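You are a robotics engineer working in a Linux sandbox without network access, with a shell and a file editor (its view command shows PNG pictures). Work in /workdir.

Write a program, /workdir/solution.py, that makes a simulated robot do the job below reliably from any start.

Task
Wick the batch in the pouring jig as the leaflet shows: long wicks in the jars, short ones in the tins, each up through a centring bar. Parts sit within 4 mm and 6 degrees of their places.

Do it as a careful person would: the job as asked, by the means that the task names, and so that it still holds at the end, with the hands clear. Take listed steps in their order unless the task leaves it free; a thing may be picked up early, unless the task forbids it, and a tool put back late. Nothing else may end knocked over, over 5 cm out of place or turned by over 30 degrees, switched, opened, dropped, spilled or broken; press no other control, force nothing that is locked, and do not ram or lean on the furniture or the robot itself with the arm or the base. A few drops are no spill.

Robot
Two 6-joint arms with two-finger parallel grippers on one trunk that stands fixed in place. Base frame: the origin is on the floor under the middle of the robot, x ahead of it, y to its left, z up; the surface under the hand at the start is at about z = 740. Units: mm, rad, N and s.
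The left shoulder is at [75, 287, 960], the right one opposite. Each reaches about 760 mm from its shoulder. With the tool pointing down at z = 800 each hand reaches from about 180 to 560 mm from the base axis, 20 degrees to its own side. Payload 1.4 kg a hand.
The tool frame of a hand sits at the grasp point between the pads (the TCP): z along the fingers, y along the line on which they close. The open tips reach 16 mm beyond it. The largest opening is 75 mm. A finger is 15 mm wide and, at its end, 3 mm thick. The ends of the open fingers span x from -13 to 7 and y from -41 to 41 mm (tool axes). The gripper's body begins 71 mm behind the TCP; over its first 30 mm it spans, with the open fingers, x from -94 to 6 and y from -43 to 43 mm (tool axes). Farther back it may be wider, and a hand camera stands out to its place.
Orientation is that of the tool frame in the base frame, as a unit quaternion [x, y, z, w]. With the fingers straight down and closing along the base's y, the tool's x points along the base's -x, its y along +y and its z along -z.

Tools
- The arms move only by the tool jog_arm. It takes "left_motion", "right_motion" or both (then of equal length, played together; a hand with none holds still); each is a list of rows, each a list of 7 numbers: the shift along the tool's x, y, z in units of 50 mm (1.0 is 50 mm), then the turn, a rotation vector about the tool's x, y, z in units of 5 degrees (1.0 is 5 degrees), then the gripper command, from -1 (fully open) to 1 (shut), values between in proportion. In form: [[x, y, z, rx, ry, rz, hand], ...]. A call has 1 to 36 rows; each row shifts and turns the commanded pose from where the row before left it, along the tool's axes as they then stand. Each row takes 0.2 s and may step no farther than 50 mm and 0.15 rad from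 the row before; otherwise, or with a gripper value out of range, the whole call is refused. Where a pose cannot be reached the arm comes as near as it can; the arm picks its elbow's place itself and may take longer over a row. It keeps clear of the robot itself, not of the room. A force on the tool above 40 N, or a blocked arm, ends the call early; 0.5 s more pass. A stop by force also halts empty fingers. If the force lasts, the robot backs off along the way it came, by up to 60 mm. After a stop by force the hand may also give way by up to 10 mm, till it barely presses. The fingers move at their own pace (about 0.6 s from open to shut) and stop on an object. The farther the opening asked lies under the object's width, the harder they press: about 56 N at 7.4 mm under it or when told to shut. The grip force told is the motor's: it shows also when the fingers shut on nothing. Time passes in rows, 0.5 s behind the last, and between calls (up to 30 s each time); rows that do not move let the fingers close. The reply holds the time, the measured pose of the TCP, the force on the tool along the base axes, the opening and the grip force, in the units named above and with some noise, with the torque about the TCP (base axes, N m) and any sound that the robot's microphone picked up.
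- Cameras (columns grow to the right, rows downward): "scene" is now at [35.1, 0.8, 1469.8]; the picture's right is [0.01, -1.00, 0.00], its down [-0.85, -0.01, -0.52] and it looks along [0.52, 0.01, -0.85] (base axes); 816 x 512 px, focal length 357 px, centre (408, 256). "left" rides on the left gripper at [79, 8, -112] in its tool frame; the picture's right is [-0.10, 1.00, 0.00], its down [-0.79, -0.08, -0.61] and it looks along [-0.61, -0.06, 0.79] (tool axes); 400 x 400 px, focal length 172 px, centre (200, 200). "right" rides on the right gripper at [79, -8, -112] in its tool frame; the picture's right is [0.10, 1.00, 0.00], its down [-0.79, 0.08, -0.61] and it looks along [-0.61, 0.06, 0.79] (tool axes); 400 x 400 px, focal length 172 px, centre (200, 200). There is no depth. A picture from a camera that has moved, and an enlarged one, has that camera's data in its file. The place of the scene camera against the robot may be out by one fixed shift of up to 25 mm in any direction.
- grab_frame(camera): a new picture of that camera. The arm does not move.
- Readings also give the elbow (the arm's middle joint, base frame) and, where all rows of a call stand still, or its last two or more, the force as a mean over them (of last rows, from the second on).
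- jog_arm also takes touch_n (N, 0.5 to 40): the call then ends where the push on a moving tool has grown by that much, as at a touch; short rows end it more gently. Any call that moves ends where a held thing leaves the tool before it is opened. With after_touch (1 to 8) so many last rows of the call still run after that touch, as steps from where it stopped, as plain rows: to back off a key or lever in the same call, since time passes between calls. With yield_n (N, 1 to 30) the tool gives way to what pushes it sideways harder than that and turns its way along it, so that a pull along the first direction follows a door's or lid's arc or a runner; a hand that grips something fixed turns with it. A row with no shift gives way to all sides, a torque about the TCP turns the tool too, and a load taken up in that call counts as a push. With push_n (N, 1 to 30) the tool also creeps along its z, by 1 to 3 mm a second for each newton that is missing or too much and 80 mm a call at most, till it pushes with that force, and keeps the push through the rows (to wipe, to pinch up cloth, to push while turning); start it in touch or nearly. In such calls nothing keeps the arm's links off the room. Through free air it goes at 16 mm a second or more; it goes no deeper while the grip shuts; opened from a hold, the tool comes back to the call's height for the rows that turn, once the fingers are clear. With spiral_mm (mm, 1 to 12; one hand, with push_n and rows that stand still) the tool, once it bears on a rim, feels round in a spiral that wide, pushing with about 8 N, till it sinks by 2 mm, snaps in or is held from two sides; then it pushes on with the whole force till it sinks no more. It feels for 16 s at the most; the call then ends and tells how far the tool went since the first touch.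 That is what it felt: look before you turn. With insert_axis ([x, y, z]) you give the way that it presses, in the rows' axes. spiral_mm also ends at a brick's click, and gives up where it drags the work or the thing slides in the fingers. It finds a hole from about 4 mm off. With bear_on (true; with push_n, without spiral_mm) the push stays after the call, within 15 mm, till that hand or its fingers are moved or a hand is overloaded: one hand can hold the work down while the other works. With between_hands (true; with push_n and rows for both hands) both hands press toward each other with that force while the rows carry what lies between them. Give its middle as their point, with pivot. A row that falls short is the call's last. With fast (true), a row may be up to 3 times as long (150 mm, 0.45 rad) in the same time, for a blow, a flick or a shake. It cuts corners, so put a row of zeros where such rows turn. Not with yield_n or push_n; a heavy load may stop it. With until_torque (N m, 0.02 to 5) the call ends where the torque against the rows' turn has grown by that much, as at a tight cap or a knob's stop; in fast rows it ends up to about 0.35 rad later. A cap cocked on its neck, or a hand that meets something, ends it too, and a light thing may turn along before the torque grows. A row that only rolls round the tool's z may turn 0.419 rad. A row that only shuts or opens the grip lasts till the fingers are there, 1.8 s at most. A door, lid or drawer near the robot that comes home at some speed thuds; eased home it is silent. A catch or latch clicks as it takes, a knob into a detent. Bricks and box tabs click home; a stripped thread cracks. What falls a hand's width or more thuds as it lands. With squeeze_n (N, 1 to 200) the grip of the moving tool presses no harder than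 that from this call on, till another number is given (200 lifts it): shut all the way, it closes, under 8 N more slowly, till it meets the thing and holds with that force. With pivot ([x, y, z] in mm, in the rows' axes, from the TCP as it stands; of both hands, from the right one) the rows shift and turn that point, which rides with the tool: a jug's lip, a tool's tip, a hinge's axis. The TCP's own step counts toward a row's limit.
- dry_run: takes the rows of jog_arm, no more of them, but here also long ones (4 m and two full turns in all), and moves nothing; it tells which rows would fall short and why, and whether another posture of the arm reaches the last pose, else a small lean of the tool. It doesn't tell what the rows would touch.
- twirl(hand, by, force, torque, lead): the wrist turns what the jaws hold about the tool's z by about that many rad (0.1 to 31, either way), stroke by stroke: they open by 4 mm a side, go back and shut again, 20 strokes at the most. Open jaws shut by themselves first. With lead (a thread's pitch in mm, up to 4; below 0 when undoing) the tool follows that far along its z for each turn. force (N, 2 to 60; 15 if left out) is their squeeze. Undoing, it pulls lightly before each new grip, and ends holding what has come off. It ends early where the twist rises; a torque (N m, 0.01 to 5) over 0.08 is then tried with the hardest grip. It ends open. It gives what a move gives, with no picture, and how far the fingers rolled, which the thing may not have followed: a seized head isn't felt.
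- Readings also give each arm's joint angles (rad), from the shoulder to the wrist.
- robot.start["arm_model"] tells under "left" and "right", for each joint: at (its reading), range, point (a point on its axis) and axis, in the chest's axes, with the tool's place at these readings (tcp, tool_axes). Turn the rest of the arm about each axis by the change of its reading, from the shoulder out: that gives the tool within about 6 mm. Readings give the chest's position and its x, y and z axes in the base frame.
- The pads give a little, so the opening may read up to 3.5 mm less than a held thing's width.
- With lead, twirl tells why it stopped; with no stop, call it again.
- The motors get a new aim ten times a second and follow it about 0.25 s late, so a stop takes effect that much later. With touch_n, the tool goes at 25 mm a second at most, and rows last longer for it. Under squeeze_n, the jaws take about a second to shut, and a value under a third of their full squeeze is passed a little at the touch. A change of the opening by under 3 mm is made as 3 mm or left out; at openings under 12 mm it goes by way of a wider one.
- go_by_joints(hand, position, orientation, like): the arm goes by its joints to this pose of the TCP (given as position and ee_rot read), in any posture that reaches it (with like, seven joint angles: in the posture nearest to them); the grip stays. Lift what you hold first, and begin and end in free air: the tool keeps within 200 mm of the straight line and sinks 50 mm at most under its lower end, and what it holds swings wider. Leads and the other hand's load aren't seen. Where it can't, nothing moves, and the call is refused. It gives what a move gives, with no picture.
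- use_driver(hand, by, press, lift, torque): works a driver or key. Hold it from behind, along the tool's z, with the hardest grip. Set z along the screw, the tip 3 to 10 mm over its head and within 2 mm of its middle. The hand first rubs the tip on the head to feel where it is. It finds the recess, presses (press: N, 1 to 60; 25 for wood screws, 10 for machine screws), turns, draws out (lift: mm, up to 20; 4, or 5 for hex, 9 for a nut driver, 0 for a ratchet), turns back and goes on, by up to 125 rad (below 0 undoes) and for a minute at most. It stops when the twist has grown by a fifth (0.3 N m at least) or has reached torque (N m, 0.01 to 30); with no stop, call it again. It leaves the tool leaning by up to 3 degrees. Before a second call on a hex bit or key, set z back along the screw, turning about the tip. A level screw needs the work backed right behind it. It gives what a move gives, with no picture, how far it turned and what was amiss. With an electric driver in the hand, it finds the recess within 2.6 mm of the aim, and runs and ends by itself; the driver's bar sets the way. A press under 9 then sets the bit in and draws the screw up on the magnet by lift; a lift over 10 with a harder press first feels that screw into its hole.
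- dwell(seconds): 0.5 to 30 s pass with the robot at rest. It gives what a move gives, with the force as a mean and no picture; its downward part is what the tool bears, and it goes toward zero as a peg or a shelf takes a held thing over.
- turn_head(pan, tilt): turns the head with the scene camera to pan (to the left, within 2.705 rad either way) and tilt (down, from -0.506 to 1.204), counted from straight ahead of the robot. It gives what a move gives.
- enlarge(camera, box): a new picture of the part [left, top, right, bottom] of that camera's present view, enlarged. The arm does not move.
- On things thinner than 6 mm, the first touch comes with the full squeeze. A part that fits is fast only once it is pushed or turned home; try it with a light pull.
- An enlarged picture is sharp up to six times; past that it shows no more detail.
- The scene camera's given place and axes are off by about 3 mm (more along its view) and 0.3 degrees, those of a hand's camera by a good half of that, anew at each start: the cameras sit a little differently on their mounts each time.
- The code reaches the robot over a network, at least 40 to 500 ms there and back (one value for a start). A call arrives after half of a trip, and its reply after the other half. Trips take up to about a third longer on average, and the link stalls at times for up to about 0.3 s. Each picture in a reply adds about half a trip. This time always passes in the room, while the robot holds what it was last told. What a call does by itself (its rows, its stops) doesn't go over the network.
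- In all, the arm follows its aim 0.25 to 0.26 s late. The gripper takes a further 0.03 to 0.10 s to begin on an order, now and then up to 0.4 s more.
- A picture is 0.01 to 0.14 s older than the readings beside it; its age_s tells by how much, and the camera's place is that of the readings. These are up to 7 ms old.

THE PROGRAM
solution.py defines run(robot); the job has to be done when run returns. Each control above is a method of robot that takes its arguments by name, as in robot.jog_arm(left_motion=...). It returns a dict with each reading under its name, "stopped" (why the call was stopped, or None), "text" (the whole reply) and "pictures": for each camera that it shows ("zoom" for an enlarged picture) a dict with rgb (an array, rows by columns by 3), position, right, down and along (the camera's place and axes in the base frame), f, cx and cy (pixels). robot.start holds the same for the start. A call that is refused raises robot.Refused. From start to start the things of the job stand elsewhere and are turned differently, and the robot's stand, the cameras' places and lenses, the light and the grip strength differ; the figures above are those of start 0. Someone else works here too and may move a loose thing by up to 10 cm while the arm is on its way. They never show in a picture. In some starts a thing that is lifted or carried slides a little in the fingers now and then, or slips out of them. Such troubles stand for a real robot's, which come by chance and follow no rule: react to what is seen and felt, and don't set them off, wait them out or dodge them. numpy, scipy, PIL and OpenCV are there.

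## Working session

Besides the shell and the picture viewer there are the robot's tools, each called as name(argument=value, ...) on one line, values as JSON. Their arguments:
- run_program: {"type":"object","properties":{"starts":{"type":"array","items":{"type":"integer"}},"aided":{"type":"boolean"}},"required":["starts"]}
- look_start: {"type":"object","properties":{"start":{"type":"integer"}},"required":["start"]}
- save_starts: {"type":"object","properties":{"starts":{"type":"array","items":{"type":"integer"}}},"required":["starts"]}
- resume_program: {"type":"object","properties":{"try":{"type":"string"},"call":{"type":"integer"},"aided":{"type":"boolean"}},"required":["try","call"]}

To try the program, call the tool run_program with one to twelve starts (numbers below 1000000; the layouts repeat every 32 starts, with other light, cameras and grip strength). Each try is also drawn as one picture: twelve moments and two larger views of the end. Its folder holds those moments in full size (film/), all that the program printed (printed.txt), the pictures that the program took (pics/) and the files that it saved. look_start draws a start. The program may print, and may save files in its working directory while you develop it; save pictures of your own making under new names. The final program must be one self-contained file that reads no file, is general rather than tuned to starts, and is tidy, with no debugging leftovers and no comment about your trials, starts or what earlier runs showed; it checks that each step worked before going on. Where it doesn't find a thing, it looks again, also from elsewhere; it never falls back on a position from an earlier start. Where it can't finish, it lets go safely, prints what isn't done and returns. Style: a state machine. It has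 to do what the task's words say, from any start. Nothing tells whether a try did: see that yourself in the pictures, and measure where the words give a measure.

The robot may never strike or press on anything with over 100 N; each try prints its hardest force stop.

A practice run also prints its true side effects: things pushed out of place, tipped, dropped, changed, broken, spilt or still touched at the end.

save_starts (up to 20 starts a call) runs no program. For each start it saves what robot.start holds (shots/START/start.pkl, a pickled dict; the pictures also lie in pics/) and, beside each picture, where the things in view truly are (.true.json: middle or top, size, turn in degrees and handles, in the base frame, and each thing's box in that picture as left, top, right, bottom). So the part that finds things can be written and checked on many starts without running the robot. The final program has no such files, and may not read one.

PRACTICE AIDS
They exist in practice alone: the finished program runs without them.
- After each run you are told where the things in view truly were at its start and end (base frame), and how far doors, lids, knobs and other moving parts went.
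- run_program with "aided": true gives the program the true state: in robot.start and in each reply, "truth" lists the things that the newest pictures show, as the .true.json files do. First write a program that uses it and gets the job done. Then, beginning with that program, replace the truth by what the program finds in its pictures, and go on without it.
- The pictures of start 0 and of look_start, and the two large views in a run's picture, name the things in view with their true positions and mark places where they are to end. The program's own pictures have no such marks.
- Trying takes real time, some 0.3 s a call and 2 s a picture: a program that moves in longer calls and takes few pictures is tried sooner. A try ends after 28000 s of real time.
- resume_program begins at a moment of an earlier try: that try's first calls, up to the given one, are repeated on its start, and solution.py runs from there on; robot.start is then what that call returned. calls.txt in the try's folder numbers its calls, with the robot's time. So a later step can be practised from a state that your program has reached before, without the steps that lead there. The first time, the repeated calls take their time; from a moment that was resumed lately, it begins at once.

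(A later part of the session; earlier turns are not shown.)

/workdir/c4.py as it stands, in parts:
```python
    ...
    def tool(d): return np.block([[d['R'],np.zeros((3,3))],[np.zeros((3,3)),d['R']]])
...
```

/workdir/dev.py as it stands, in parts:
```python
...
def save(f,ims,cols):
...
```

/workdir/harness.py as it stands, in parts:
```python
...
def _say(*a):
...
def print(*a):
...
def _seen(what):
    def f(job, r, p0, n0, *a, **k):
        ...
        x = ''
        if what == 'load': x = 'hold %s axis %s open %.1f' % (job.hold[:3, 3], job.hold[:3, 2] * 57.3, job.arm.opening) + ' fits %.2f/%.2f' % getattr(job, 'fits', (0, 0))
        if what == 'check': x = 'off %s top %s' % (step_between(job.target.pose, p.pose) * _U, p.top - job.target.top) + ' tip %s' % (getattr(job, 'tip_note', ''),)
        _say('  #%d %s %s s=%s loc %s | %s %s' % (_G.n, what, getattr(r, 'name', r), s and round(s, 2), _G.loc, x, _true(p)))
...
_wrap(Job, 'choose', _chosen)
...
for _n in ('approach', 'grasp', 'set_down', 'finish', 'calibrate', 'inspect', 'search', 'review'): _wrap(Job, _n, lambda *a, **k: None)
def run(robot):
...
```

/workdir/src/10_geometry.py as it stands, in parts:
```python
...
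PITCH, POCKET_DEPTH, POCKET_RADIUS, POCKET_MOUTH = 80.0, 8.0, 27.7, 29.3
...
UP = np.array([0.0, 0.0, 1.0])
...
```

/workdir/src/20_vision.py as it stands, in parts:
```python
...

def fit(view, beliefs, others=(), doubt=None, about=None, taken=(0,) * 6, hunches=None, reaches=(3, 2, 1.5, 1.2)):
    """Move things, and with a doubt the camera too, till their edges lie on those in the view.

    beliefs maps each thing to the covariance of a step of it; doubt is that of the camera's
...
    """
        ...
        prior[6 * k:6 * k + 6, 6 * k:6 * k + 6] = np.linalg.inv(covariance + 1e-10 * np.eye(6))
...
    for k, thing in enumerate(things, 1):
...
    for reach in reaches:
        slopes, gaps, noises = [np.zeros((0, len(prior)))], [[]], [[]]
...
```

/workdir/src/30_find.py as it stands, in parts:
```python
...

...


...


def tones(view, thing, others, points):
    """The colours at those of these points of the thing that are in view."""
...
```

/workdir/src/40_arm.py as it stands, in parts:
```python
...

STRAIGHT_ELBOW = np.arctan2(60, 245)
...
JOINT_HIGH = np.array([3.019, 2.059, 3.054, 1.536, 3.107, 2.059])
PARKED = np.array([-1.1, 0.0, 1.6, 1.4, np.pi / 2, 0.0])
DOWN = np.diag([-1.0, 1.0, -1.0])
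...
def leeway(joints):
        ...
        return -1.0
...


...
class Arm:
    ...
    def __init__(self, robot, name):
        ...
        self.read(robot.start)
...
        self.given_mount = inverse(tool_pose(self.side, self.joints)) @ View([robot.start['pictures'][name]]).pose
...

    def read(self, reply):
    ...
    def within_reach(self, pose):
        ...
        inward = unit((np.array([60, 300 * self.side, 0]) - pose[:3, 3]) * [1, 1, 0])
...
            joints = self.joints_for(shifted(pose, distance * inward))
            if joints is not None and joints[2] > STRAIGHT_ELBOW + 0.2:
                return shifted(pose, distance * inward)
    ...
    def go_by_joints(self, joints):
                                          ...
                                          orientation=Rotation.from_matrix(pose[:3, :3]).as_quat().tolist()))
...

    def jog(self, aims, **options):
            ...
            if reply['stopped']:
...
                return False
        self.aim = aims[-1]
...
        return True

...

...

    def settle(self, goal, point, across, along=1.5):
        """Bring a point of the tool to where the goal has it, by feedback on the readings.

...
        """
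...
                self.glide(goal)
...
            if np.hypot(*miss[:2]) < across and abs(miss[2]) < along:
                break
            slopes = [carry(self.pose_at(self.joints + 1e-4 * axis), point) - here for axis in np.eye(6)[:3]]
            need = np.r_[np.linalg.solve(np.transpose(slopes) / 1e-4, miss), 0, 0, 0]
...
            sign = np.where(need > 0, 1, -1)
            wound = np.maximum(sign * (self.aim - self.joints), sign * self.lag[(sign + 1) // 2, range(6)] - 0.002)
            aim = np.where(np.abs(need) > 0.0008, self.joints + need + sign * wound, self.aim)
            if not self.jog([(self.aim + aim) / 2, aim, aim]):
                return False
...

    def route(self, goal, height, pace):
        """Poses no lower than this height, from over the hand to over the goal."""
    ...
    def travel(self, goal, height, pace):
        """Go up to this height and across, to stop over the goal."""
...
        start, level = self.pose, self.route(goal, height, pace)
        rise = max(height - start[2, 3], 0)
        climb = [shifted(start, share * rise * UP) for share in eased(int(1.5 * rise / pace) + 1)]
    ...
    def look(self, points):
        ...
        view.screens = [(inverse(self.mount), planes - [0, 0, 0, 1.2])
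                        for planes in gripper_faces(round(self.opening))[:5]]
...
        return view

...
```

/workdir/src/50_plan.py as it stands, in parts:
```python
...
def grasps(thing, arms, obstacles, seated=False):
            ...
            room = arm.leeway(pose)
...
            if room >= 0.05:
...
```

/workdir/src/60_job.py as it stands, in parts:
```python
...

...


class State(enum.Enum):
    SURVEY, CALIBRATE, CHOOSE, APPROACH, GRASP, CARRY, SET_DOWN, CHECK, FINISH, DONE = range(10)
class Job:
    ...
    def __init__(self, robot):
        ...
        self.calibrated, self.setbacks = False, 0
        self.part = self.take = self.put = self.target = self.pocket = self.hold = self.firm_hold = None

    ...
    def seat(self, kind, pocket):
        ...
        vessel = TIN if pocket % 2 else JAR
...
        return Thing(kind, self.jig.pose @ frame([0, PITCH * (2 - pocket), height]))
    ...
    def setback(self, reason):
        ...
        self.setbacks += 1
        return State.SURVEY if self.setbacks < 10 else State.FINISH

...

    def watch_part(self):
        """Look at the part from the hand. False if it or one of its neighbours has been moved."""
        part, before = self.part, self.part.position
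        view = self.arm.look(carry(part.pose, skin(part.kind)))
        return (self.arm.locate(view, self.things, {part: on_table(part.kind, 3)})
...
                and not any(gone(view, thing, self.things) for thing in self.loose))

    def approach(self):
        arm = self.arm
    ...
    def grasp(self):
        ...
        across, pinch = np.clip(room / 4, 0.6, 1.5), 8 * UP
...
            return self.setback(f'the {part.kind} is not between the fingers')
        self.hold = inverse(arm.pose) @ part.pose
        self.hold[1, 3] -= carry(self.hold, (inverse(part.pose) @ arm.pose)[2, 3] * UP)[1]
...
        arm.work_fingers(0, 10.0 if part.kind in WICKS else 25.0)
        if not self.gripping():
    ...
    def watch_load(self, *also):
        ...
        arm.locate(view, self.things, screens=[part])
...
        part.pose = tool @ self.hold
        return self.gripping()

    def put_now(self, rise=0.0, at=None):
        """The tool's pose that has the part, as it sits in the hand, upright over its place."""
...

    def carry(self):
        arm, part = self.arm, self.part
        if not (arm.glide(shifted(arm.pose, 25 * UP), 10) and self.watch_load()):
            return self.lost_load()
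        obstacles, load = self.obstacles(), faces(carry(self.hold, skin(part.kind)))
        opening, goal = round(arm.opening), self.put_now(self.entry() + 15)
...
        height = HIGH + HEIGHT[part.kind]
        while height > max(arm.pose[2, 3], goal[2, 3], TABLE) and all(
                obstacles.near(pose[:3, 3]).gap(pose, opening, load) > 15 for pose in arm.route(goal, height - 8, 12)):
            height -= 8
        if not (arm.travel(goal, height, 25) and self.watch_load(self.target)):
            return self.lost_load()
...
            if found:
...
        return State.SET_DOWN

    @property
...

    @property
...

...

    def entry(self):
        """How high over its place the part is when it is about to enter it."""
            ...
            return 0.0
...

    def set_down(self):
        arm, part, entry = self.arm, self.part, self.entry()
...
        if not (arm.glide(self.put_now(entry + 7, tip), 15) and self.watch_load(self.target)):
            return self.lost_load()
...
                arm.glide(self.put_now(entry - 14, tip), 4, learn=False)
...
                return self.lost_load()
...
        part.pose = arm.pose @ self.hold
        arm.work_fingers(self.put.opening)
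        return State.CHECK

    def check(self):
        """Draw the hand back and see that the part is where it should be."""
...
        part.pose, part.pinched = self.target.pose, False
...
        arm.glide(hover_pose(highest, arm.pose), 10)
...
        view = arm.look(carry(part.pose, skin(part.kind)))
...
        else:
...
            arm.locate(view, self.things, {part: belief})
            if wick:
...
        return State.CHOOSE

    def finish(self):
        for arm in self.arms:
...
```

```bash
cd /workdir; cat > ed.py <<'E'
V='src/20_vision.py'; G='src/10_geometry.py'; F='src/30_find.py'; A='src/40_arm.py'; P='src/50_plan.py'; J='src/60_job.py'; H='harness.py'
def sub(f,a,b,n=1):
    s=open(f).read(); assert s.count(a)>=1,(f,a); open(f,'w').write(s.replace(a,b) if n==0 else s.replace(a,b,n))
def between(f,a,b,new):
    """replace from the start of a up to (not including) b"""
    s=open(f).read(); i=s.index(a); j=s.index(b,i+1) if b else len(s); open(f,'w').write(s[:i]+new+s[j:])
E
python - <<'E'
from ed import *
sub(G,'FLOOR = {JAR: 3.0, TIN: 1.0}\n','')
sub(G,'VESSEL_RADIUS, DISC_RADIUS, STEM_RADIUS, LUG = 27.0, 10.0, 1.6, 6.0','VESSEL_RADIUS, DISC_RADIUS, STEM_RADIUS = 27.0, 10.0, 1.6\nSEAT, FLOOR, LUG = 13.0, 5.0, 6.0')
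sub(J,'height = HEIGHT[JIG] - POCKET_DEPTH + (0, FLOOR[vessel], HEIGHT[vessel] - LUG)[layer(kind)]','height = SEAT + (0, FLOOR, HEIGHT[vessel] - LUG)[layer(kind)]')
sub(A,'''    return min((joints - JOINT_LOW).min(), (JOINT_HIGH - joints).min(), (joints[2] - STRAIGHT_ELBOW - 0.2) / 2)
''','''    spare_reach = 516 * (1 - np.cos((joints[2] - STRAIGHT_ELBOW) / 2))
    return min((joints - JOINT_LOW).min(), (JOINT_HIGH - joints).min(), (spare_reach - 5) / 130)
''')
sub(A,'''JOINT_LOW = np.array([-2.583, -1.536, 0.035, -1.536, 0.035, -2.059])
JOINT_HIGH = np.array([3.019, 2.059, 3.054, 1.536, 3.107, 2.059])
STRAIGHT_ELBOW = np.arctan2(60, 245)
''','''STRAIGHT_ELBOW = np.arctan2(60, 245)
JOINT_LOW = np.array([-2.583, -1.536, STRAIGHT_ELBOW + 0.12, -1.536, 0.035, -2.059])
JOINT_HIGH = np.array([3.019, 2.059, 3.054, 1.536, 3.107, 2.059])
''')
sub(A,'joints[2] > STRAIGHT_ELBOW + 0.25:','joints[2] > STRAIGHT_ELBOW + 0.2:')
sub(A,'for distance in range(0, 200, 3):','for distance in (*range(10), *range(10, 200, 4)):')
sub(A,'''        self.aim, self.looked_from = None, self.joints''','''        self.aim, self.adrift, self.looked_from = None, False, self.joints''')
sub(A,'''        self.aim = joints.copy()
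''','''        self.aim, self.adrift = joints.copy(), False
''')
sub(A,'''                self.aim = self.joints.copy()
                return False
        self.aim = aims[-1]
''','''                self.aim, self.adrift = self.joints.copy(), True
                return False
        self.aim = aims[-1]
        self.adrift |= np.abs(self.aim - self.joints).max() > 0.06
''')
between(A,'    def settle(','    def route(','''    def miss(self, goal, point):
        return carry(goal, point) - carry(self.pose, point)

    def settle(self, goal, point, across, along=1.5):
        """Bring a point of the tool to where the goal has it, by feedback on the readings.

        False if it stays clearly farther off than was asked.
        """
        reachable = self.within_reach(goal)
        for attempt in range(8):
            if attempt % 4 == 0 and np.linalg.norm(step_between(self.pose, goal)[3:]) > np.radians(1.2):
                self.glide(goal)
            here, miss = carry(self.pose, point), self.miss(reachable, point)
            if np.hypot(*miss[:2]) < across and abs(miss[2]) < along:
                break
            slopes = [carry(self.pose_at(self.joints + 1e-4 * axis), point) - here for axis in np.eye(6)[:3]]
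            need = np.r_[np.linalg.solve(np.transpose(slopes) / 1e-4, miss), 0, 0, 0]
            need /= max(np.abs(need).max() / 0.05, 1)
            sign = np.where(need > 0, 1, -1)
            wound = np.maximum(sign * (self.aim - self.joints), sign * self.lag[(sign + 1) // 2, range(6)] - 0.002)
            aim = np.where(np.abs(need) > 0.0008, self.joints + need + sign * wound, self.aim)
            if not self.jog([(self.aim + aim) / 2, aim, aim]):
                return False
        miss = self.miss(goal, point)
        return np.hypot(*miss[:2]) < across + 2 and abs(miss[2]) < along + 3

''')
sub(A,'''        start, level = self.pose, self.route(goal, height, pace)
''','''        if self.adrift and self.glide(raised(self.pose, height), pace, learn=False):
            self.go_by_joints(self.joints)
        start, level = self.pose, self.route(goal, height, pace)
''')
sub(P,'room = room if room < 0.05 else min(room, arm.leeway(hover_pose(thing, pose)) + 0.02)','room = room if room < 0.05 else min(room, arm.leeway(hover_pose(thing, pose)) + 0.015)')
sub(F,'''def tones(view''','''def stem_end(view, wick, others):
    """How far beyond its believed tip the wick's stem is seen to end; None if no end shows."""
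    top, across = HEIGHT[wick.kind], np.cross(UP, unit(view.eye - wick.position))
    marks = line(carry(wick.pose, (top - 20) * UP), carry(wick.pose, (top + 20) * UP), 80, across, RIDGE)
    offset, strength = Probe(view, marks).seek(1.5)
    stem = strength * (np.abs(offset) < 1.0)
    shown = view.shows(marks[:, :3], [other for other in others if other is not wick])
    stem = np.where(shown, stem / (stem + 0.1), np.nan)
    runs = np.lib.stride_tricks.sliding_window_view(stem, 12).mean(1)
    drops = np.nan_to_num(runs[:-12] - runs[12:])
    return (drops.argmax() + 12) / 2 - 20 if drops.max() > 0.35 else None


def place_by_tip(view, wick, others):
    """Move an upright wick along the line of sight till its tip is where the view has it."""
    beyond = stem_end(view, wick, others)
    if beyond is not None:
        ray = wick.top + beyond * UP - view.eye
        wick.pose = shifted(wick.pose, beyond * (UP - ray / ray[2]))
    return beyond is not None


def tones(view''')
between(J,'    def watch_part(','    def approach(','''    def watch_part(self):
        """Look at the part from the hand. False if it or one of its neighbours has been moved."""
        part, before = self.part, self.part.position
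        view = self.arm.look(carry(part.pose, skin(part.kind)))
        return (self.arm.locate(view, self.things, {part: on_table(part.kind, 3)})
                and sighted(view, part, self.things) and np.linalg.norm(part.position - before) < 9
                and not any(gone(view, thing, self.things) for thing in self.loose))

''')
sub(J,'''        arm.settle(shifted(hover_pose(part, self.grasp_now()), -12 * UP), pinch, across, 3)
        arm.glide(self.grasp_now(), 10, learn=False)
        if not self.watch_part():
            return self.setback(f'the {part.kind} is not between the fingers')
        arm.settle(self.grasp_now(), pinch, 1.5)
        self.hold = inverse(arm.pose) @ part.pose
        self.hold[1, 3] -= carry(self.hold, (inverse(part.pose) @ arm.pose)[2, 3] * UP)[1]
''','''        over = shifted(hover_pose(part, self.grasp_now()), -12 * UP)
        if not (arm.glide(over, 10) and arm.settle(over, pinch, across, 3)
                and arm.glide(self.grasp_now(), 10, learn=False) and self.watch_part()
                and arm.settle(self.grasp_now(), pinch, 1.5)):
            return self.setback(f'the {part.kind} is not between the fingers')
        self.hold = inverse(arm.pose) @ part.pose
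        self.hold[1, 3] -= carry(self.hold, (inverse(part.pose) @ arm.pose)[2, 3] * UP)[1]
        self.firm_hold = self.hold
''')
sub(J,'self.pocket = self.hold = None','self.pocket = self.hold = self.firm_hold = None')
between(J,'''        tool = arm.pose
        part.pose = tool @ self.hold''','    def put_now(','''        tool, fits = arm.pose, []
        for belief in in_fingers(part.kind, tool, tool @ self.firm_hold):
            part.pose = start = tool @ self.firm_hold
            marks = edges(view, part, self.things)
            fit(view, {part: belief}, self.things, reaches=(2, 1.5, 1.2),
                hunches={part: hunt(view, marks, part.position, belief, 600)})
            fits.append((match(view, part, self.things)[0], inverse(tool) @ part.pose))
        (firm, self.hold), (slid, slid_hold) = fits
        self.fits = firm, slid
        if slid > max(firm + 0.15, 0.6):
            self.hold = self.firm_hold = slid_hold
        part.pose = tool @ self.hold
        return self.gripping()

''')
sub(J,'part.pose = start = tool @ self.firm_hold','part.pose = tool @ self.firm_hold')
sub(J,'''class State(''','''def in_fingers(kind, tool, pose):
    """Covariances of a step of a held part: as it was gripped, and after sliding in the fingers."""
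    lever = np.cross(np.eye(3), pose[:3, 3] - tool[:3, 3]).T
    to_step = np.block([[np.eye(3), lever], [np.zeros((3, 3)), np.eye(3)]]) @ np.kron(np.eye(2), tool[:3, :3])
    firm = spread(0.3, 0.4, 0.1, 0.7, 1.0, 0) if kind in WICKS else spread(0.6, 0.6, 0.4, 0.7, 1.0, 1.0)
    return (to_step @ firm @ to_step.T,
            to_step @ spread(2, 0.8, 2, 2, 7, 2) @ to_step.T + spread(0, 0, 5, 0, 0, 0))


class State(''')
sub(V,'about=None, taken=(0,) * 6, reaches=(3, 2, 1.5, 1.2)):','about=None, taken=(0,) * 6, hunches=None, reaches=(3, 2, 1.5, 1.2)):')
sub(V,'''    step about a point, of which some may be taken already. Gives the camera's whole step and
    what doubt is left of it.''','''    step about a point, of which some may be taken already. hunches has steps of things to
    begin from. Gives the camera's whole step and what doubt is left of it.''')
sub(V,'''    steps, normal = np.r_[taken, np.zeros(6 * len(things))], prior
''','''    steps, normal = np.hstack([taken, *((hunches or {}).get(thing, np.zeros(6)) for thing in things)]), prior
    for k, thing in enumerate(things, 1):
        thing.pose = nudge(thing.pose, steps[6 * k:6 * k + 6])
''')
between(J,'    def carry(self):','    def entry(','''    def carry(self):
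        arm, part = self.arm, self.part
        if not (arm.glide(shifted(arm.pose, 25 * UP), 10) and self.watch_load()):
            return self.lost_load()
        obstacles, load = self.obstacles(), faces(carry(self.hold, skin(part.kind)))
        opening, goal = round(arm.opening), self.put_now(self.entry() + 15)
        if self.wick:
            along = self.jig.pose[:3, 1]
            goal = shifted(goal, 28 * along * (-1 if along @ (goal @ arm.mount - goal)[:3, 3] > 0 else 1))
        height = HIGH + HEIGHT[part.kind]
        while height > max(arm.pose[2, 3], goal[2, 3], TABLE) and all(
                obstacles.near(pose[:3, 3]).gap(pose, opening, load) > 15 for pose in arm.route(goal, height - 8, 12)):
            height -= 8
        if not (arm.travel(goal, height, 25) and self.watch_load(self.target)):
            return self.lost_load()
        if self.wick:
            seen = Thing(self.wick.kind, self.wick.pose)
            found = self.find_tip(seen, [thing for thing in self.things if thing is not self.wick] + [part])
            self.tip_note = found, seen.top - self.wick.top
            if found:
                self.wick.pose = seen.pose
        return State.SET_DOWN

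    @property
    def stack(self):
        return [] if self.pocket is None else self.stacks[self.pocket]

    @property
    def wick(self):
        """The wick that the part in hand is to be threaded on."""
        return self.stack[1] if self.part.kind == BAR and self.stack else None

    def find_tip(self, wick, others):
        """Fit an upright wick to the last view. False if its tip does not show near the believed place."""
        view = self.arm.view
        catch(view, wick, others, level_steps(wick.kind, 6))
        fit(view, {wick: on_table(wick.kind, 3)}, others, reaches=(2, 1.5))
        return place_by_tip(view, wick, others)

''')
sub(A,'''                        for planes in gripper_faces(round(self.opening))[:5]]
        return view''','''                        for planes in gripper_faces(round(self.opening))[:5]]
        self.view = view
        return view''')
sub(A,'self.mount = self.given_mount\n','self.mount, self.view = self.given_mount, None\n')
between(J,'    def set_down(','    def finish(','''    def set_down(self):
        arm, part, entry = self.arm, self.part, self.entry()
        tip = self.wick and self.wick.top
        if not (arm.glide(self.put_now(entry + 7, tip), 15) and self.watch_load(self.target)):
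            return self.lost_load()
        arm.settle(self.put_now(entry + 4, tip), self.hold[:3, 3], 0.7 if part.kind not in WICKS else 2.0)
        if self.stack:
            if self.wick:
                arm.glide(self.put_now(entry - 14, tip), 4, learn=False)
            if not (arm.glide(self.put_now(10), 8, learn=False) and self.watch_load(self.target)):
                return self.lost_load()
            arm.settle(self.put_now(7 if self.wick else 5), self.hold[:3, 3], 0.7, 2.0)
        arm.glide(self.put_now(-2.0), 3, learn=False)
        part.pose = arm.pose @ self.hold
        arm.work_fingers(self.put.opening)
        return State.CHECK

    def check(self):
        """Draw the hand back and see that the part is where it should be."""
        arm, part, wick = self.arm, self.part, self.wick
        part.pose, part.pinched = self.target.pose, False
        highest = max([part, *self.stack], key=lambda thing: thing.top[2])
        arm.glide(hover_pose(highest, arm.pose), 10)
        (self.loose if self.pocket is None else self.stack).append(part)
        view = arm.look(carry(part.pose, skin(part.kind)))
        self.tip_note = None
        if part.kind in WICKS:
            arm.locate(view, [thing for thing in self.things if thing is not part])
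            self.tip_note = self.find_tip(part, self.things)
        else:
            belief = on_table(part.kind, 3) if self.pocket is None else spread(2, 2, 3, 3, 3, 5 * (part.kind == BAR))
            arm.locate(view, self.things, {part: belief})
            if wick:
                wick.pose = shifted(wick.pose, (part.position - wick.position) * [1, 1, 0])
                self.tip_note = stem_end(view, wick, self.things)
        return State.CHOOSE

''')
sub(J,'''        stack = self.stacks[self.pocket]
        return POCKET_DEPTH if not stack else stack[-1].top[2] - self.target.position[2] - LUG * (self.part.kind == BAR)''','''        below = self.stack[-1] if self.stack else self.jig
        return below.top[2] - self.target.position[2] - LUG * (self.part.kind == BAR)''')
sub(J,'self.setbacks < 6','self.setbacks < 10')
sub(H,"job.hold[:3, 2] * 57.3, job.arm.opening)","job.hold[:3, 2] * 57.3, job.arm.opening) + ' fits %.2f/%.2f' % getattr(job, 'fits', (0, 0))")
sub(H,"p.top - job.target.top)","p.top - job.target.top) + ' tip %s' % (getattr(job, 'tip_note', ''),)")
sub(H,"for _n in ('approach', 'grasp', 'carry', ","_wrap(Job, 'carry', lambda job, r, *a: r is State.SET_DOWN and job.wick and _say('  tip', getattr(job, 'tip_note', ''), _true(job.wick)))\nfor _n in ('approach', 'grasp', ")
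E
./build.sh harness.py; python -c "import solution"; cat t8.py | head -50
```

```text
from dev import *
class Fake:
    def __init__(s,st): s.start=st
STEPS=((TIN,(1,3)),(JAR,(0,2,4)),(SHORT_WICK,(1,3)),(LONG_WICK,(0,2,4)),(BAR,(1,3)),(BAR,(0,2,4)))
def target(jig,kind,k):
    ves=JAR if k%2==0 else TIN;z=12+(0 if kind in VESSELS else FLOOR[ves] if kind in WICKS else HEIGHT[ves]-LUG)
    return Thing(kind,jig.pose@frame([0,160-80*k,z]))
def sim(s,jig,F,around,cloth):
    R=Fake(pickle.load(open(f'shots/0/start.pkl','rb')));arms=[Arm(R,h) for h in ('left','right')]
    other=np.vstack([around,PLATE]);loose=list(F);stacks=[[] for _ in range(5)];out=[]
    for kind,ks in STEPS:
        ks=list(ks)
        while ks:
            placed=[t for st in stacks for t in st];cand=[t for t in loose if t.kind==kind]
            if not cand: break
            takes={t:grasps(t,arms,Obstacles([jig]+placed+[o for o in loose if o is not t],other)) for t in cand}
            puts={k:grasps(target(jig,kind,k),arms,Obstacles([jig]+loose+[o for o in placed if kind!=BAR or o not in stacks[k]],other),True) for k in ks}
            P={(t,k):pair_up(takes[t],puts[k]) for t in cand for k in ks}
            n=min(len(cand),len(ks))
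            best=min((list(zip(ts,kk)) for ts in itertools.permutations(cand,n) for kk in itertools.combinations(ks,n)),key=lambda a:sum(min(P[x][0],25) for x in a))
            t,k=min(best,key=lambda x:P[x][0]);c,a,b=P[t,k]
            if c<25: out.append('%s%d %s%d%s c%.0f g%.0f'%(kind[0],k,a.arm.name[0],np.degrees(a.tilt).round(),'E' if a.by_ends else '',c,a.gap))
            else:
                so=stopovers(kind,cloth,arms,Obstacles([jig]+placed+[o for o in loose if o is not t],other))
                r=min(((pair_up(takes[t],g)[0]+pair_up(g,puts[k])[0],p,pair_up(takes[t],g)[1]) for p,g in so),key=lambda r:r[0],default=(np.inf,))
                out.append('\n     %s%d RELAY(%.0f) c%.0f takes %d puts %d at %s %d %s\n    '%(kind,k,c,r[0],len(takes[t]),len(puts[k]),t.position[:2].round(),np.degrees(heading(t.pose)),(r[2].by_ends,round(float(r[2].gap),1)) if r[0]<99 else 'FAIL'))
            loose.remove(t);ks.remove(k);stacks[k].append(target(jig,kind,k))
    print(s,jig.position[:2].round(),' | '.join(out))
if __name__=='__main__':
  for s in map(int,sys.argv[1:]):
    t0=time.time();v=head007(s);v.pose,jig,F=pickle.load(open(f'v/head{s}.pkl','rb'))
    jt=standing(JIG,[385+50*round((jig.position[0]-385)/50),20+50*round((jig.position[1]-20)/50)]);v.pose=jt.pose@inverse(jig.pose)@v.pose;F=truth007(s)
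    sim(s,jt,F,*surroundings(v,F+[jt]));print('   %.0fs'%(time.time()-t0))
```

run_program(starts=[5,0], aided=true)

```text
start 5: the program ran to its end; ended at 871 s after 625 calls; force stops 0; side effects: none; picture: runs/014_start5/film.png
truly, at the start (base frame, mm): amber jar middle [512.0, 305.0, 774.0], turned 154.0 degrees; long wick middle [298.0, -115.0, 789.0], turned -103.0 degrees; centring bar middle [335.0, 282.0, 748.0], turned -11.0 degrees; low tin middle [593.0, 24.0, 760.0], turned -90.0 degrees; short wick middle [552.0, 417.0, 775.0], turned -87.0 degrees; centring bar middle [274.0, 210.0, 748.0], turned 121.0 degrees; amber jar middle [334.0, 377.0, 774.0], turned 17.0 degrees; long wick middle [358.0, -144.0, 789.0], turned -53.0 degrees; centring bar middle [340.0, 129.0, 748.0], turned -29.0 degrees; low tin middle [540.0, -61.0, 760.0], turned -82.0 degrees; short wick middle [615.0, 264.0, 775.0], turned -105.0 degrees; centring bar middle [333.0, 45.0, 748.0], turned -12.0 degrees; amber jar middle [516.0, 120.0, 774.0], turned -97.0 degrees; long wick middle [453.0, -165.0, 789.0], turned -87.0 degrees; centring bar middle [338.0, -36.0, 748.0], turned 36.0 degrees; rotor vane middle [434.0, -254.0, 764.0], turned 90.0 degrees
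truly, at the end (base frame, mm): amber jar middle [435.0, -41.0, 787.0], turned -53.0 degrees; long wick middle [434.0, 119.0, 807.0], turned 144.0 degrees; centring bar middle [435.0, 120.0, 823.0], turned 0.0 degrees; low tin middle [435.0, 199.0, 773.0], turned -15.0 degrees; short wick middle [436.0, 200.0, 793.0], turned -136.0 degrees; centring bar middle [436.0, 280.0, 823.0], turned 179.0 degrees; amber jar middle [435.0, 120.0, 787.0], turned 152.0 degrees; centring bar middle [436.0, -41.0, 823.0], turned 0.0 degrees; low tin middle [436.0, 39.0, 773.0], turned -81.0 degrees; short wick middle [436.0, 39.0, 793.0], turned -75.0 degrees; centring bar middle [436.0, 41.0, 795.0], turned 0.0 degrees; amber jar middle [436.0, 281.0, 787.0], turned -144.0 degrees; long wick middle [436.0, -40.0, 807.0], turned 129.0 degrees; centring bar middle [436.0, 201.0, 795.0], turned -180.0 degrees; rotor hub middle [340.0, -390.0, 755.0], turned -90.0 degrees; wax fir tree middle [365.0, -695.0, 768.0], turned -90.0 degrees
#204 Setback: things have moved round the short wick
#461 Setback: things have moved round the bar
#625 END t=869 real 668 cpu 54

start 0: the program ran to its end; ended at 837 s after 605 calls; force stops 0; side effects: none; picture: runs/014_start0/film.png
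truly, at the start (base frame, mm): amber jar middle [393.0, 210.0, 774.0], turned 167.0 degrees; long wick middle [314.0, -145.0, 789.0], turned -59.0 degrees; low tin middle [627.0, -93.0, 760.0], turned 71.0 degrees; centring bar middle [321.0, 36.0, 748.0], turned 36.0 degrees; amber jar middle [559.0, 133.0, 774.0], turned 13.0 degrees; long wick middle [462.0, -261.0, 789.0], turned -61.0 degrees; centring bar middle [409.0, 28.0, 748.0], turned -95.0 degrees; low tin middle [554.0, -193.0, 760.0], turned 10.0 degrees; short wick middle [456.0, 304.0, 775.0], turned -54.0 degrees; centring bar middle [381.0, -145.0, 748.0], turned -32.0 degrees; amber jar middle [641.0, 35.0, 774.0], turned -105.0 degrees; long wick middle [592.0, -261.0, 789.0], turned -81.0 degrees; centring bar middle [647.0, -242.0, 748.0], turned -79.0 degrees; rotor hub middle [390.0, -490.0, 755.0], turned -90.0 degrees; rotor vane middle [484.0, -472.0, 764.0], turned -90.0 degrees; rotor vane middle [484.0, -354.0, 764.0], turned 90.0 degrees
truly, at the end (base frame, mm): amber jar middle [486.0, 180.0, 787.0], turned -12.0 degrees; long wick middle [486.0, 180.0, 807.0], turned -1.0 degrees; centring bar middle [486.0, 182.0, 823.0], turned -180.0 degrees; low tin middle [484.0, 100.0, 773.0], turned 114.0 degrees; short wick middle [483.0, -60.0, 793.0], turned 78.0 degrees; centring bar middle [484.0, 101.0, 795.0], turned 0.0 degrees; amber jar middle [485.0, 21.0, 787.0], turned -18.0 degrees; centring bar middle [486.0, -138.0, 823.0], turned -180.0 degrees; low tin middle [484.0, -60.0, 773.0], turned 176.0 degrees; short wick middle [485.0, 101.0, 793.0], turned -74.0 degrees; centring bar middle [576.0, -58.0, 748.0], turned -142.0 degrees; amber jar middle [486.0, -140.0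, 787.0], turned -106.0 degrees; long wick middle [484.0, 20.0, 807.0], turned -47.0 degrees; centring bar middle [484.0, 18.0, 823.0], turned -3.0 degrees; rotor hub middle [390.0, -490.0, 755.0], turned -90.0 degrees; rotor vane middle [484.0, -472.0, 764.0], turned -90.0 degrees
#605 END t=835 real 631 cpu 47
```

```bash
cd /workdir; ls -la runs/014_start0 | head -12; grep -v " part True" runs/014_start0/log.txt | sed -n '/CHOOSE bar/,$p' | cut -c1-215 | head -60; echo; grep -h "check\|CHOOSE\|tip" runs/014_start5/log.txt | cut -c1-200
```

```text
total 70120
drwxr-xr-x  4 agent agent     4096 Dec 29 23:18 .
drwxr-xr-x 27 agent agent     4096 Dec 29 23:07 ..
-rw-r--r--  1 agent agent    12304 Jan  1  1970 calls.txt
drwxr-xr-x  2 agent agent     4096 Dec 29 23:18 film
-rw-r--r--  1 agent agent  1407726 Jan  1  1970 film.png
-rw-r--r--  1 agent agent    25953 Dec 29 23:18 log.txt
drwxr-xr-x  2 agent agent    20480 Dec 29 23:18 pics
-rw-r--r--  1 agent agent       31 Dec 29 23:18 printed.txt
-rw-r--r--  1 agent agent 70224489 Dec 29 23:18 rec.pkl
-rw-r--r--  1 agent agent    79423 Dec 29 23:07 solution.py
#384 t=532 CHOOSE bar at [313.9  31. ] -> 1 left tilt 8 az 36/-0 open 40 gap 28/22
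  #394 settle True n=2 from [-0.6  1.6  0.8] to [ 0.8 -0.8 -0.4 -0.1 -0.2 -0. ]
  #395 glide [-3.   2.2 -0.6  0.2  0.  -0.1] F [0.3 0.6 0.6]
  #400 settle True n=3 from [-2.3  2.4 -0.5] to [-1.1  0.3  0.4 -0.1 -0.2 -0.3]
  #404 load True s=1.0 loc [-0.1  0.  -0.2 -0.   0.1 -0. ] | hold [ 0.7  0.  19.7] axis [ -8.2  -0.2 -56.7] open 19.6 fits 1.00/1.00 true-est [1.2 0.7 0.3] tilt 0/0.3 yaw -0.1
  #407 load True s=0.95 loc [-1.5  0.1 -1.   0.1 -0.3 -0.1] | hold [ 0.7 -0.  19.7] axis [ -8.3  -0.2 -56.7] open 19.6 fits 0.95/1.00 true-est [ 0.4 -0.1  1.1] tilt 0/0.3 yaw 0.2
  tip (True, array([ 0.8,  1.2, -0. ])) true-est [-0.1 -0.5 -0. ] tilt 0/0.0
  #410 load True s=1.0 loc [ 0.2 -0.6  0.1  0.  -0.1  0. ] | hold [ 0.7 -0.  19.7] axis [ -8.2  -0.2 -56.7] open 19.6 fits 1.00/1.00 true-est [-0.2  0.2  0.9] tilt 0/0.2 yaw 0.0
  #410 settle True n=0 from [ 0.1 -0.7  1.1] to [ 0.1 -0.7  1.1  0.2  0.1 -0. ]
  #411 glide [-0.9 -0.1  0.3  0.1  0.  -0.3] F [0.3 0.8 1.2]
  #412 glide [-1.1 -0.6 -1.4  0.1  0.2 -0. ] F [0.5 0.3 0.7]
  #414 load True s=1.0 loc [ 1.4  2.1  0.4 -0.  -0.1  0.2] | hold [ 0.8 -0.1 19.7] axis [ -8.1  -0.2 -56.7] open 19.6 fits 1.00/0.97 true-est [0.5 0.5 0.9] tilt 0/0.1 yaw -0.4
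  #419 settle True n=5 from [0.5 1.5 2.1] to [ 0.2  0.5  0.8 -0.3  0.   0.3]
  #420 glide [-1.2  0.7  1.4  0.   0.2 -0.1] F [-1.1  0.5  2.3]
  #424 check CHOOSE s=0.97 loc [-0.4  0.1 -0.8 -0.1  0.1  0.1] | off [-2.3  0.3  0.6 -0.3  1.1 -0. ] top [-2.   0.4  0.6] tip 1.5 true-est [ 1.1  0.7 -0.6] tilt 0/1.1 yaw 0.0
#424 t=590 CHOOSE bar at [ 373.8 -149. ] -> 3 right tilt 24 az -32/-0 open 40 gap 19/23
  #432 settle True n=0 from [-0.3 -0.8  0.2] to [-0.3 -0.8  0.2 -0.1  0.2  0. ]
  #433 glide [-0.1 -0.3 -0.7 -0.   0.1 -0. ] F [-1.2 -0.2  1.4]
  #435 settle True n=0 from [ 0.5 -0.1 -1.3] to [ 0.5 -0.1 -1.3 -0.3  0.1  0. ]
  #439 load True s=0.98 loc [-0.   0.  -0.7 -0.1  0.1 -0. ] | hold [ 4.8 -0.2 18.3] axis [-23.4  -0.5 -52.3] open 19.5 fits 0.98/1.00 true-est [ 1.5 -0.3  0. ] tilt 0/0.3 yaw 0.4
  #442 load True s=0.82 loc [ 1.3 -1.3  0.3  0.  -0.  -0.1] | hold [ 4.8 -0.2 18.3] axis [-23.4  -0.4 -52.3] open 19.5 fits 0.82/0.93 true-est [ 1.2  0.7 -0.8] tilt 0/0.2 yaw 0.8
  tip (True, array([ 0.1,  0.1, -0. ])) true-est [-0.8  0.7 -0. ] tilt 0/0.0
  #445 load True s=0.93 loc [-1.2  1.7 -0.6 -0.  -0.   0.4] | hold [ 5.  -0.1 18.3] axis [-23.8  -0.4 -52.1] open 19.5 fits 0.93/1.00 true-est [1.6 0.3 0. ] tilt 0/0.4 yaw 0.3
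  #453 settle True n=8 from [-2.4  3.4  1. ] to [ 0.6  0.5  0.9 -0.1  0.4  0.6]
  #454 glide [ 9.8  3.9 11.1  0.8 -2.1 -0.1] F [1.  0.8 6.5]
  #455 glide [13.5  6.9 16.2  1.7 -3.2 -0.3] F [-0.1  0.2  5.6]
  #457 load True s=0.0 loc [ 0.7  0.2  2.2  0.  -0.1  0. ] | hold [ 5.1  0.  18.4] axis [-23.4  -0.3 -52.3] open 19.9 fits 0.32/0.53 true-est [ 0.6 -0.2  1.1] tilt 12/4.1 yaw 0.1
  #467 settle False n=10 from [15.   7.4 21. ] to [ 4.9  2.3  7.   1.1 -3.2  0.2]
  #468 glide [ 9.2  5.3 13.5  1.2 -2.2 -0.3] F [-1.6 -1.4  2.3]
  #472 check CHOOSE s=0.0 loc [-0.9  0.2 -1.6  0.   0.2  0.1] | off [ 0.7 -8.  -1.2  0.7 -0.8  5.2] top [ 0.5 -8.2 -1.2] tip None true-est [ 90.4  10.1 -45.8] tilt 0/1.0 yaw 32.8
#472 t=659 CHOOSE bar at [591.7 217.2] -> 0 left tilt 24 az -10/-0 open 40 gap 9/40
  #473 glide [-1.4 -0.9 -2.5 -0.1  0.3  0. ] F [-2.3 -2.  -3.2]
  #482 settle True n=0 from [-0.7  0.6 -1.3] to [-0.7  0.6 -1.3  0.3 -0.1  0. ]
  #483 glide [-1.8  0.5 -1.4  0.1  0.4  0. ] F [ 0.1 -0.6  1. ]
  #487 settle True n=2 from [-1.5  1.4 -1.3] to [ 0.9  0.7 -0.1 -0.2 -0.3 -0. ]
  #491 load True s=1.0 loc [-0.3  0.2 -0.1  0.   0.1 -0.1] | hold [ 5.9  0.1 19.2] axis [-23.9  -0.1 -52.1] open 19.5 fits 1.00/1.00 true-est [ 1.2 -0.4 -0.6] tilt 0/0.2 yaw -0.3
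  #494 load True s=0.98 loc [ 0.9 -0.   0.7  0.1 -0.2  0.1] | hold [ 6.   0.2 19.2] axis [-24.   -0.1 -52. ] open 19.5 fits 0.98/1.00 true-est [ 1.1  0.4 -0.1] tilt 0/0.3 yaw -0.6
  tip (True, array([ 0.6, -0.3, -0. ])) true-est [-1.2 -0.1 -0. ] tilt 0/0.0
  #497 load True s=1.0 loc [ 0.1 -1.5  0.8 -0.   0.  -0.2] | hold [ 5.9  0.3 19.3] axis [-23.9  -0.1 -52.1] open 19.5 fits 1.00/0.98 true-est [ 0.7 -0.2  0. ] tilt 0/0.4 yaw -0.2
  #502 settle True n=5 from [ 0.1 -1.   6. ] to [ 0.6  0.2  0.5 -0.1  0.4  0. ]
  #503 glide [-1.8 -0.7 -3.4  0.1  0.3 -0.1] F [ 0.8 -0.2  1.2]
  #504 glide [-1.8 -0.1 -2.   0.1  0.3 -0.1] F [ 0.9 -1.1  1.2]
  #506 load True s=0.97 loc [ 0.5  1.   0.7 -0.1  0.   0.2] | hold [ 6.7  0.1 17.9] axis [-24.9  -0.1 -51.6] open 19.5 fits 0.77/0.97 true-est [ 2.5  0.1 -1.5] tilt 0/1.6 yaw 0.3
  #508 settle True n=2 from [-2.7  0.9  2.5] to [-0.7  0.2 -0.5  0.1  0.5  0.1]
  #509 glide [-1.5  0.6  3.1  0.2  0.7  0.2] F [1.2 0.3 5.8]
  #513 check CHOOSE s=0.97 loc [-0.2  0.2 -0.5  0.  -0.1  0. ] | off [-1.5  1.1  1.8 -0.1  1.7  0.2] top [-1.   1.2  1.8] tip 3.0 true-est [ 2.2  0.8 -1.8] tilt 0/1.7 yaw -0.2
#513 t=716 CHOOSE bar at [402.5  23.6] -> 4 right tilt 32 az 84/-0 open 40 gap 6/38
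  #522 settle True n=1 from [-3.  -5.1 -4.3] to [ 0.   1.   0.4  0.1 -0.1  0.3]
  #523 glide [-1.2  0.4 -0.7  0.1  0.1  0. ] F [-0.4  0.3  1.5]
  #526 settle True n=1 from [ 0.3 -0.2 -1.7] to [ 1.2 -0.9 -0.8  0.   0.2 -0.3]
  #530 load True s=0.9 loc [-0.7 -0.2 -0.4  0.   0.  -0.1] | hold [ 5.2  0.1 18.8] axis [-30.2   0.1 -48.7] open 19.6 fits 0.90/1.00 true-est [0.2 0.3 0.1] tilt 0/0.4 yaw 0.3
  #533 load True s=0.83 loc [-0.2  1.6  0.9  0.1  0.   0.4] | hold [ 5.2 -0.2 18.8] axis [-30.2   0.1 -48.7] open 19.6 fits 0.83/0.88 true-est [-0.9  0.5  1.3] tilt 0/0.1 yaw -0.0
  tip (True, array([ 1.2, -0.8,  0. ])) true-est [-0.7  0.7 -0. ] tilt 0/0.0
  #536 load True s=0.98 loc [ 0.2 -0.1  0.4 -0.   0.  -0.1] | hold [ 5.6 -0.4 17.4] axis [-31.5   0.3 -47.9] open 19.6 fits 0.81/0.98 true-est [0.  0.3 0.1] tilt 0/1.6 yaw 0.5
  #540 settle True n=4 from [ 0.  -1.6  4.9] to [-0.7 -0.1  0.1 -0.1 -0.   0.2]
  #541 glide [-0.8  0.6 -2.   0.  -0.   0. ] F [-0.3  0.3  0.6]
  #542 glide [-1.3 -0.1 -3.3  0.1  0.1 -0.1] F [1.3 0.  1. ]
  #544 load True s=0.92 loc [ 1.1 -1.5  1.2  0.  -0.2 -0.2] | hold [ 5.5 -0.5 17.4] axis [-31.1   0.3 -48.1] open 19.6 fits 0.92/0.84 true-est [-0.3  0.8 -0.3] tilt 2/0.6 yaw 0.2
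  #551 settle True n=7 from [ 0.3 -1.8  0.3] to [ 0.5 -0.4  0.8  0.1 -0.7 -0.1]
  #552 glide [ 1.2  1.3  3.4  0.1 -0.5 -0. ] F [-3.2 -1.9  1.3]

#30 t=49 CHOOSE tin at [526.7 -68.2] -> 3 right tilt 24 az 30/30 open 74 gap 18/6
  #64 check CHOOSE s=0.95 loc [ 0.   0.1 -0.2 -0.1 -0.1 -0.1] | off [-2.  -1.  -0.   0.1  0.4  0. ] top [-1.8 -1.1 -0. ] tip None true-est [1.9 0.  0. ] tilt 0/0.4
#64 t=91 CHOOSE tin at [580.4  16.9] -> 1 left tilt 32 az -15/60 open 74 gap 11/6
  #97 check CHOOSE s=0.9 loc [-0.6 -1.6 -0.2 -0.3  0.2 -0.3] | off [-0.8 -2.1  0.8  0.6  0.2 -0. ] top [-0.6 -2.5  0.8] tip None true-est [ 0.7  1.3 -0.8] tilt 0/0.6
#97 t=142 CHOOSE jar at [322.7 369.7] -> 2 left tilt 0 az 90/-135 open 74 gap 44/20
  #131 check CHOOSE s=0.82 loc [-0.6 -0.2 -0.6  0.1 -0.  -0. ] | off [ 1.   0.1  0.1  0.4 -0.3  0. ] top [ 0.6 -0.4  0.1] tip None true-est [-0.8  0.2 -0.1] tilt 0/0.5
#131 t=192 CHOOSE jar at [503.7 112.4] -> 0 left tilt 8 az 45/0 open 74 gap 16/15
  #164 check CHOOSE s=0.87 loc [ 0.2  1.3 -0.6  0.1  0.1  0.2] | off [-1.3  0.2  0.5  0.1  1.4 -0. ] top [0.4 0.1 0.4] tip None true-est [ 1.4  0.9 -0.4] tilt 0/1.4
#164 t=237 CHOOSE jar at [500.6 296.8] -> 4 left tilt 0 az 60/-150 open 74 gap 19/12
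  #200 check CHOOSE s=0.84 loc [-0.3 -0.  -1.1  0.  -0.1 -0. ] | off [ 1.  -0.8 -1.1  0.4 -1.   0. ] top [-0.2 -1.2 -1.1] tip None true-est [-0.4  0.   1.1] tilt 0/1.1
#200 t=288 CHOOSE short wick at [542.  409.8] -> 1 left tilt 0 az 120/75 open 30 gap 89/12
#211 t=305 CHOOSE short wick at [542.1 409.8] -> 1 left tilt 0 az 120/75 open 30 gap 89/12
  #257 check CHOOSE s=0.9 loc [-0.4 -1.1 -0.9 -0.1  0.  -0.2] | off [ 1.1 -0.6 -0.  -0.  -0.   0. ] top [ 1.1 -0.6 -0. ] tip True true-est [-0.2 -0.4 -0. ] tilt 0/0.0
#257 t=364 CHOOSE short wick at [604.  256.7] -> 3 left tilt 24 az 0/30 open 30 gap 40/9
  #299 check CHOOSE s=0.68 loc [-0.2  0.3 -0.9  0.  -0.  -0.1] | off [ 1.9  1.4  0.  -0.  -0.  -0. ] top [1.9 1.4 0. ] tip True true-est [-1.9 -1.4  1. ] tilt 4/0.0
#299 t=416 CHOOSE long wick at [ 440.9 -172.3] -> 4 right tilt 0 az -75/135 open 30 gap 55/10
  #333 check CHOOSE s=1.0 loc [ 0.  -0.1 -0.5 -0.1  0.2 -0.1] | off [ 0.   0.3 -0.   0.  -0.   0. ] top [ 0.   0.3 -0. ] tip True true-est [ 1.  -0.3 -0. ] tilt 0/0.0
#333 t=469 CHOOSE long wick at [ 285.8 -121.5] -> 2 left tilt 0 az -165/75 open 30 gap 40/9
  #372 check CHOOSE s=0.98 loc [-0.  -0.2 -0.8  0.  -0.1 -0.1] | off [-0.4 -0.   0.   0.   0.   0. ] top [-0.4 -0.   0. ] tip True true-est [-0.6 -1.   0. ] tilt 0/0.0
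#372 t=538 CHOOSE long wick at [ 346.5 -150.5] -> 0 left tilt 24 az -60/15 open 30 gap 50/9
  #413 check CHOOSE s=1.0 loc [ 0.3 -0.1 -0.1 -0.   0.2 -0. ] | off [ 2.3  0.5  0.   0.   0.  -0. ] top [2.3 0.5 0. ] tip True true-est [-2.3 -0.5 -0. ] tilt 0/0.0
#413 t=593 CHOOSE bar at [325.8 -42.8] -> 1 left tilt 0 az -144/-0 open 40 gap 23/23
  tip (True, array([ 0.4, -0.8, -0. ])) true-est [-0.5  0.4 -0. ] tilt 0/0.0
  #455 check CHOOSE s=0.96 loc [ 0.3 -0.5 -0.8  0.1 -0.1 -0. ] | off [-0.3  0.5  0.7 -0.1  1.2  0.3] top [0.  0.5 0.7] tip 4.5 true-est [ 1.1  0.5 -0.7] tilt 0/1.3 yaw -0.3
#455 t=652 CHOOSE bar at [262.4 203.7] -> 3 left tilt 0 az -60/-0 open 40 gap 27/23
#468 t=667 CHOOSE bar at [321.4  38.6] -> 3 left tilt 8 az -12/-0 open 40 gap 11/23
  tip (True, array([-6.3, -1.8, -0. ])) true-est [4.4 0.4 1. ] tilt 4/0.0
  #500 check CHOOSE s=0.96 loc [ 0.1  1.  -0.9  0.1 -0.2  0.1] | off [-0.6  0.1  1.  -0.3  0.9 -0. ] top [-0.4  0.2  1. ] tip 4.5 true-est [ 1.5  0.8 -1. ] tilt 0/0.9 yaw 0.0
#500 t=712 CHOOSE bar at [324. 275.] -> 2 left tilt 16 az -11/-0 open 40 gap 13/36
  tip (True, array([ 0.6, -0.7,  0. ])) true-est [-1.2 -0.2  0. ] tilt 0/0.0
  #540 check CHOOSE s=0.82 loc [-0.4 -0.1 -0.7  0.1  0.1 -0. ] | off [-2.8 -0.4  2.1 -0.3  2.2  0.4] top [-2.1 -0.3  2.1] tip 3.5 true-est [ 2.5  0.3 -2.1] tilt 0/2.2 yaw -0.4
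#540 t=763 CHOOSE bar at [268.3 256.5] -> 0 left tilt 0 az -61/-0 open 40 gap 21/41
  tip (True, array([-1.4, -0.1, -0. ])) true-est [-0.9 -0.4 -0. ] tilt 0/0.0
  #577 check CHOOSE s=0.93 loc [-0.7 -0.3 -0.2 -0.1 -0.2 -0.1] | off [ 0.7 -0.6 -0.2  1.3  1.2 -0.3] top [ 1.  -1.  -0.2] tip 1.0 true-est [0.1 0.8 0.2] tilt 0/1.8 yaw -0.7
#577 t=810 CHOOSE bar at [328.6 122.1] -> 4 left tilt 24 az -29/-0 open 40 gap 9/37
  tip (True, array([ 0.9, -0.6,  0. ])) true-est [ 0.1  0.4 -0. ] tilt 0/0.0
  #618 check CHOOSE s=0.77 loc [-1.1 -0.5 -0.8  0.1  0.  -0. ] | off [-1.3 -1.5  1.1 -0.4  1.4  0.5] top [-0.9 -1.4  1.1] tip 0.5 true-est [ 2.1  0.5 -1.1] tilt 0/1.4 yaw -0.5
```

```bash
cd /workdir; cat >> dev.py <<'E'

import io, core as _core
class Refused(Exception): pass
class Replay:
    replay=True; Refused=Refused
    def __init__(s,rec,n=0): s.start,s.log,s.n=rec[0],rec[1],n
    def __getattr__(s,name):
        def call(**kw):
            nm,k,r=s.log[s.n]; assert nm==name,(s.n,nm,name); s.n+=1
            if isinstance(r,str): raise Refused(r)
            return reply(r)
        return call
def reply(r):
    d=dict(r); d['pictures']={k:{a:(cv2.imdecode(b,1) if a=='rgb' else b) for a,b in p.items()} for k,p in r['pictures'].items()}; return d
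def record(run): return pickle.load(open(f'runs/{run}/rec.pkl','rb'))
def snapshot(rec,n,what=None):
    """the job as it was on entering the first snapshot at or after call n"""
    n,w,b=next(s for s in rec[2] if s[0]>=n and (what is None or s[1]==what)); R=Replay(rec,n)
    class U(pickle.Unpickler):
        def persistent_load(s,p): return R if p=='robot' else None if p=='view' else rec[3][p[1]] if p[0]=='big' else getattr(_core,p[1])
    job=U(io.BytesIO(b)).load(); return job,R,w
def pic(rec,n,scale=1):
    """picture of call number n (1-based)"""
    im=next(iter(reply(rec[1][n-1][2])['pictures'].values()))['rgb']
    return label(cv2.resize(im,None,fx=scale,fy=scale,interpolation=cv2.INTER_CUBIC),n)
def truth(rec,n):
    return next(r['truth'] for _,_,r in rec[1][:n][::-1] if not isinstance(r,str) and r.get('truth'))
E
cat > t11.py <<'E'
from dev import *
rec=record('014_start0')
print([ (s[0],s[1],len(s[2])) for s in rec[2] if 435<s[0]<475])
save('v/m.png',[pic(rec,n) for n in (442,445,457,472,441,444,456,471)],4)
for n in (442,445,457,472):
    print(n,[(t['name'],t['centre'],t['tilt'],t['yaw']) for t in truth(rec,n) if abs(t['centre'][1]+60)<30 and 400<t['centre'][0]<600])
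for n in range(445,470):
    nm,k,r=rec[1][n]
    if nm=='jog_arm': print(n+1,np.array(r['right_position']),np.array(r['right_force']),r['right_opening'])
E
python t11.py
```

```text
[(436, 'carry', 13373), (437, 'watch_load', 13373), (440, 'watch_load', 13528), (442, 'set_down', 13490), (443, 'watch_load', 13566), (455, 'watch_load', 13566), (469, 'check', 13576), (472, 'choose', 13449), (472, 'approach', 13446)]
442 [('short wick', [485.0, -59.0, 793.0], 0, 75.0), ('low tin', [485.0, -60.0, 773.0], 0, 176.0), ('centring bar', [487.0, -32.0, 858.0], 0, 1.0)]
445 [('short wick', [485.0, -59.0, 793.0], 0, 75.0), ('low tin', [485.0, -60.0, 773.0], 0, 176.0), ('centring bar', [485.0, -56.0, 835.0], 0, 1.0)]
457 [('short wick', [485.0, -60.0, 791.0], 0, 75.0), ('low tin', [485.0, -60.0, 773.0], 0, 176.0), ('centring bar', [500.0, -53.0, 824.0], 12, 0.0)]
472 [('short wick', [483.0, -60.0, 793.0], 0, 78.0), ('low tin', [484.0, -60.0, 773.0], 0, 176.0), ('centring bar', [576.0, -58.0, 748.0], 0, -142.0)]
446 [482.7 -58.5 849.7] [-2.7 -1.  -0.2] 19.5
447 [481.8 -57.  849.6] [-3.3 -1.2  0.5] 19.5
448 [482.3 -57.5 846.9] [-3.8 -2.1  0.5] 19.5
449 [484.7 -56.8 850.4] [-0.4  0.4 -1.1] 19.5
450 [484.7 -56.6 850.5] [ 2.2  1.5 -1.3] 19.5
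451 [481.9 -58.4 847.9] [4.8 2.4 0.1] 19.5
452 [483.6 -57.4 849.8] [-0.9 -0.8 -2.3] 19.5
453 [483.5 -57.3 850.1] [ 1.1  0.2 -0.9] 19.5
454 [492.  -54.1 842.3] [1.  0.8 6.5] 19.5
455 [494.7 -51.6 836.5] [-0.1  0.2  5.6] 19.9
458 [489.4 -54.4 826.5] [-1.6 -0.9  3.1] 19.6
459 [487.9 -53.6 823.4] [-1.4 -0.9  4.2] 19.6
460 [487.6 -54.5 818.9] [1.9 0.6 5.6] 19.6
461 [486.6 -56.1 820.8] [5.5 3.  1.6] 19.6
462 [486.  -56.3 819.4] [5.7 2.6 3. ] 19.6
463 [489.  -56.5 821.4] [-4.3 -2.1  2.5] 19.6
464 [487.8 -54.4 820.9] [2.5 1.1 4.1] 19.6
465 [486.8 -55.3 821.7] [4.9 2.5 2.3] 19.6
466 [486.6 -55.3 819.8] [4.3 2.5 4.5] 19.6
467 [485.5 -56.2 822. ] [5.4 2.  1.3] 19.6
468 [490.  -53.2 819.5] [-1.6 -1.4  2.3] 19.6
469 [487.3 -54.8 812.7] [-1.  -0.3  1.6] 29.5
470 [486.1 -55.5 864.8] [-0.6  0.2 -1.2] 29.5
```

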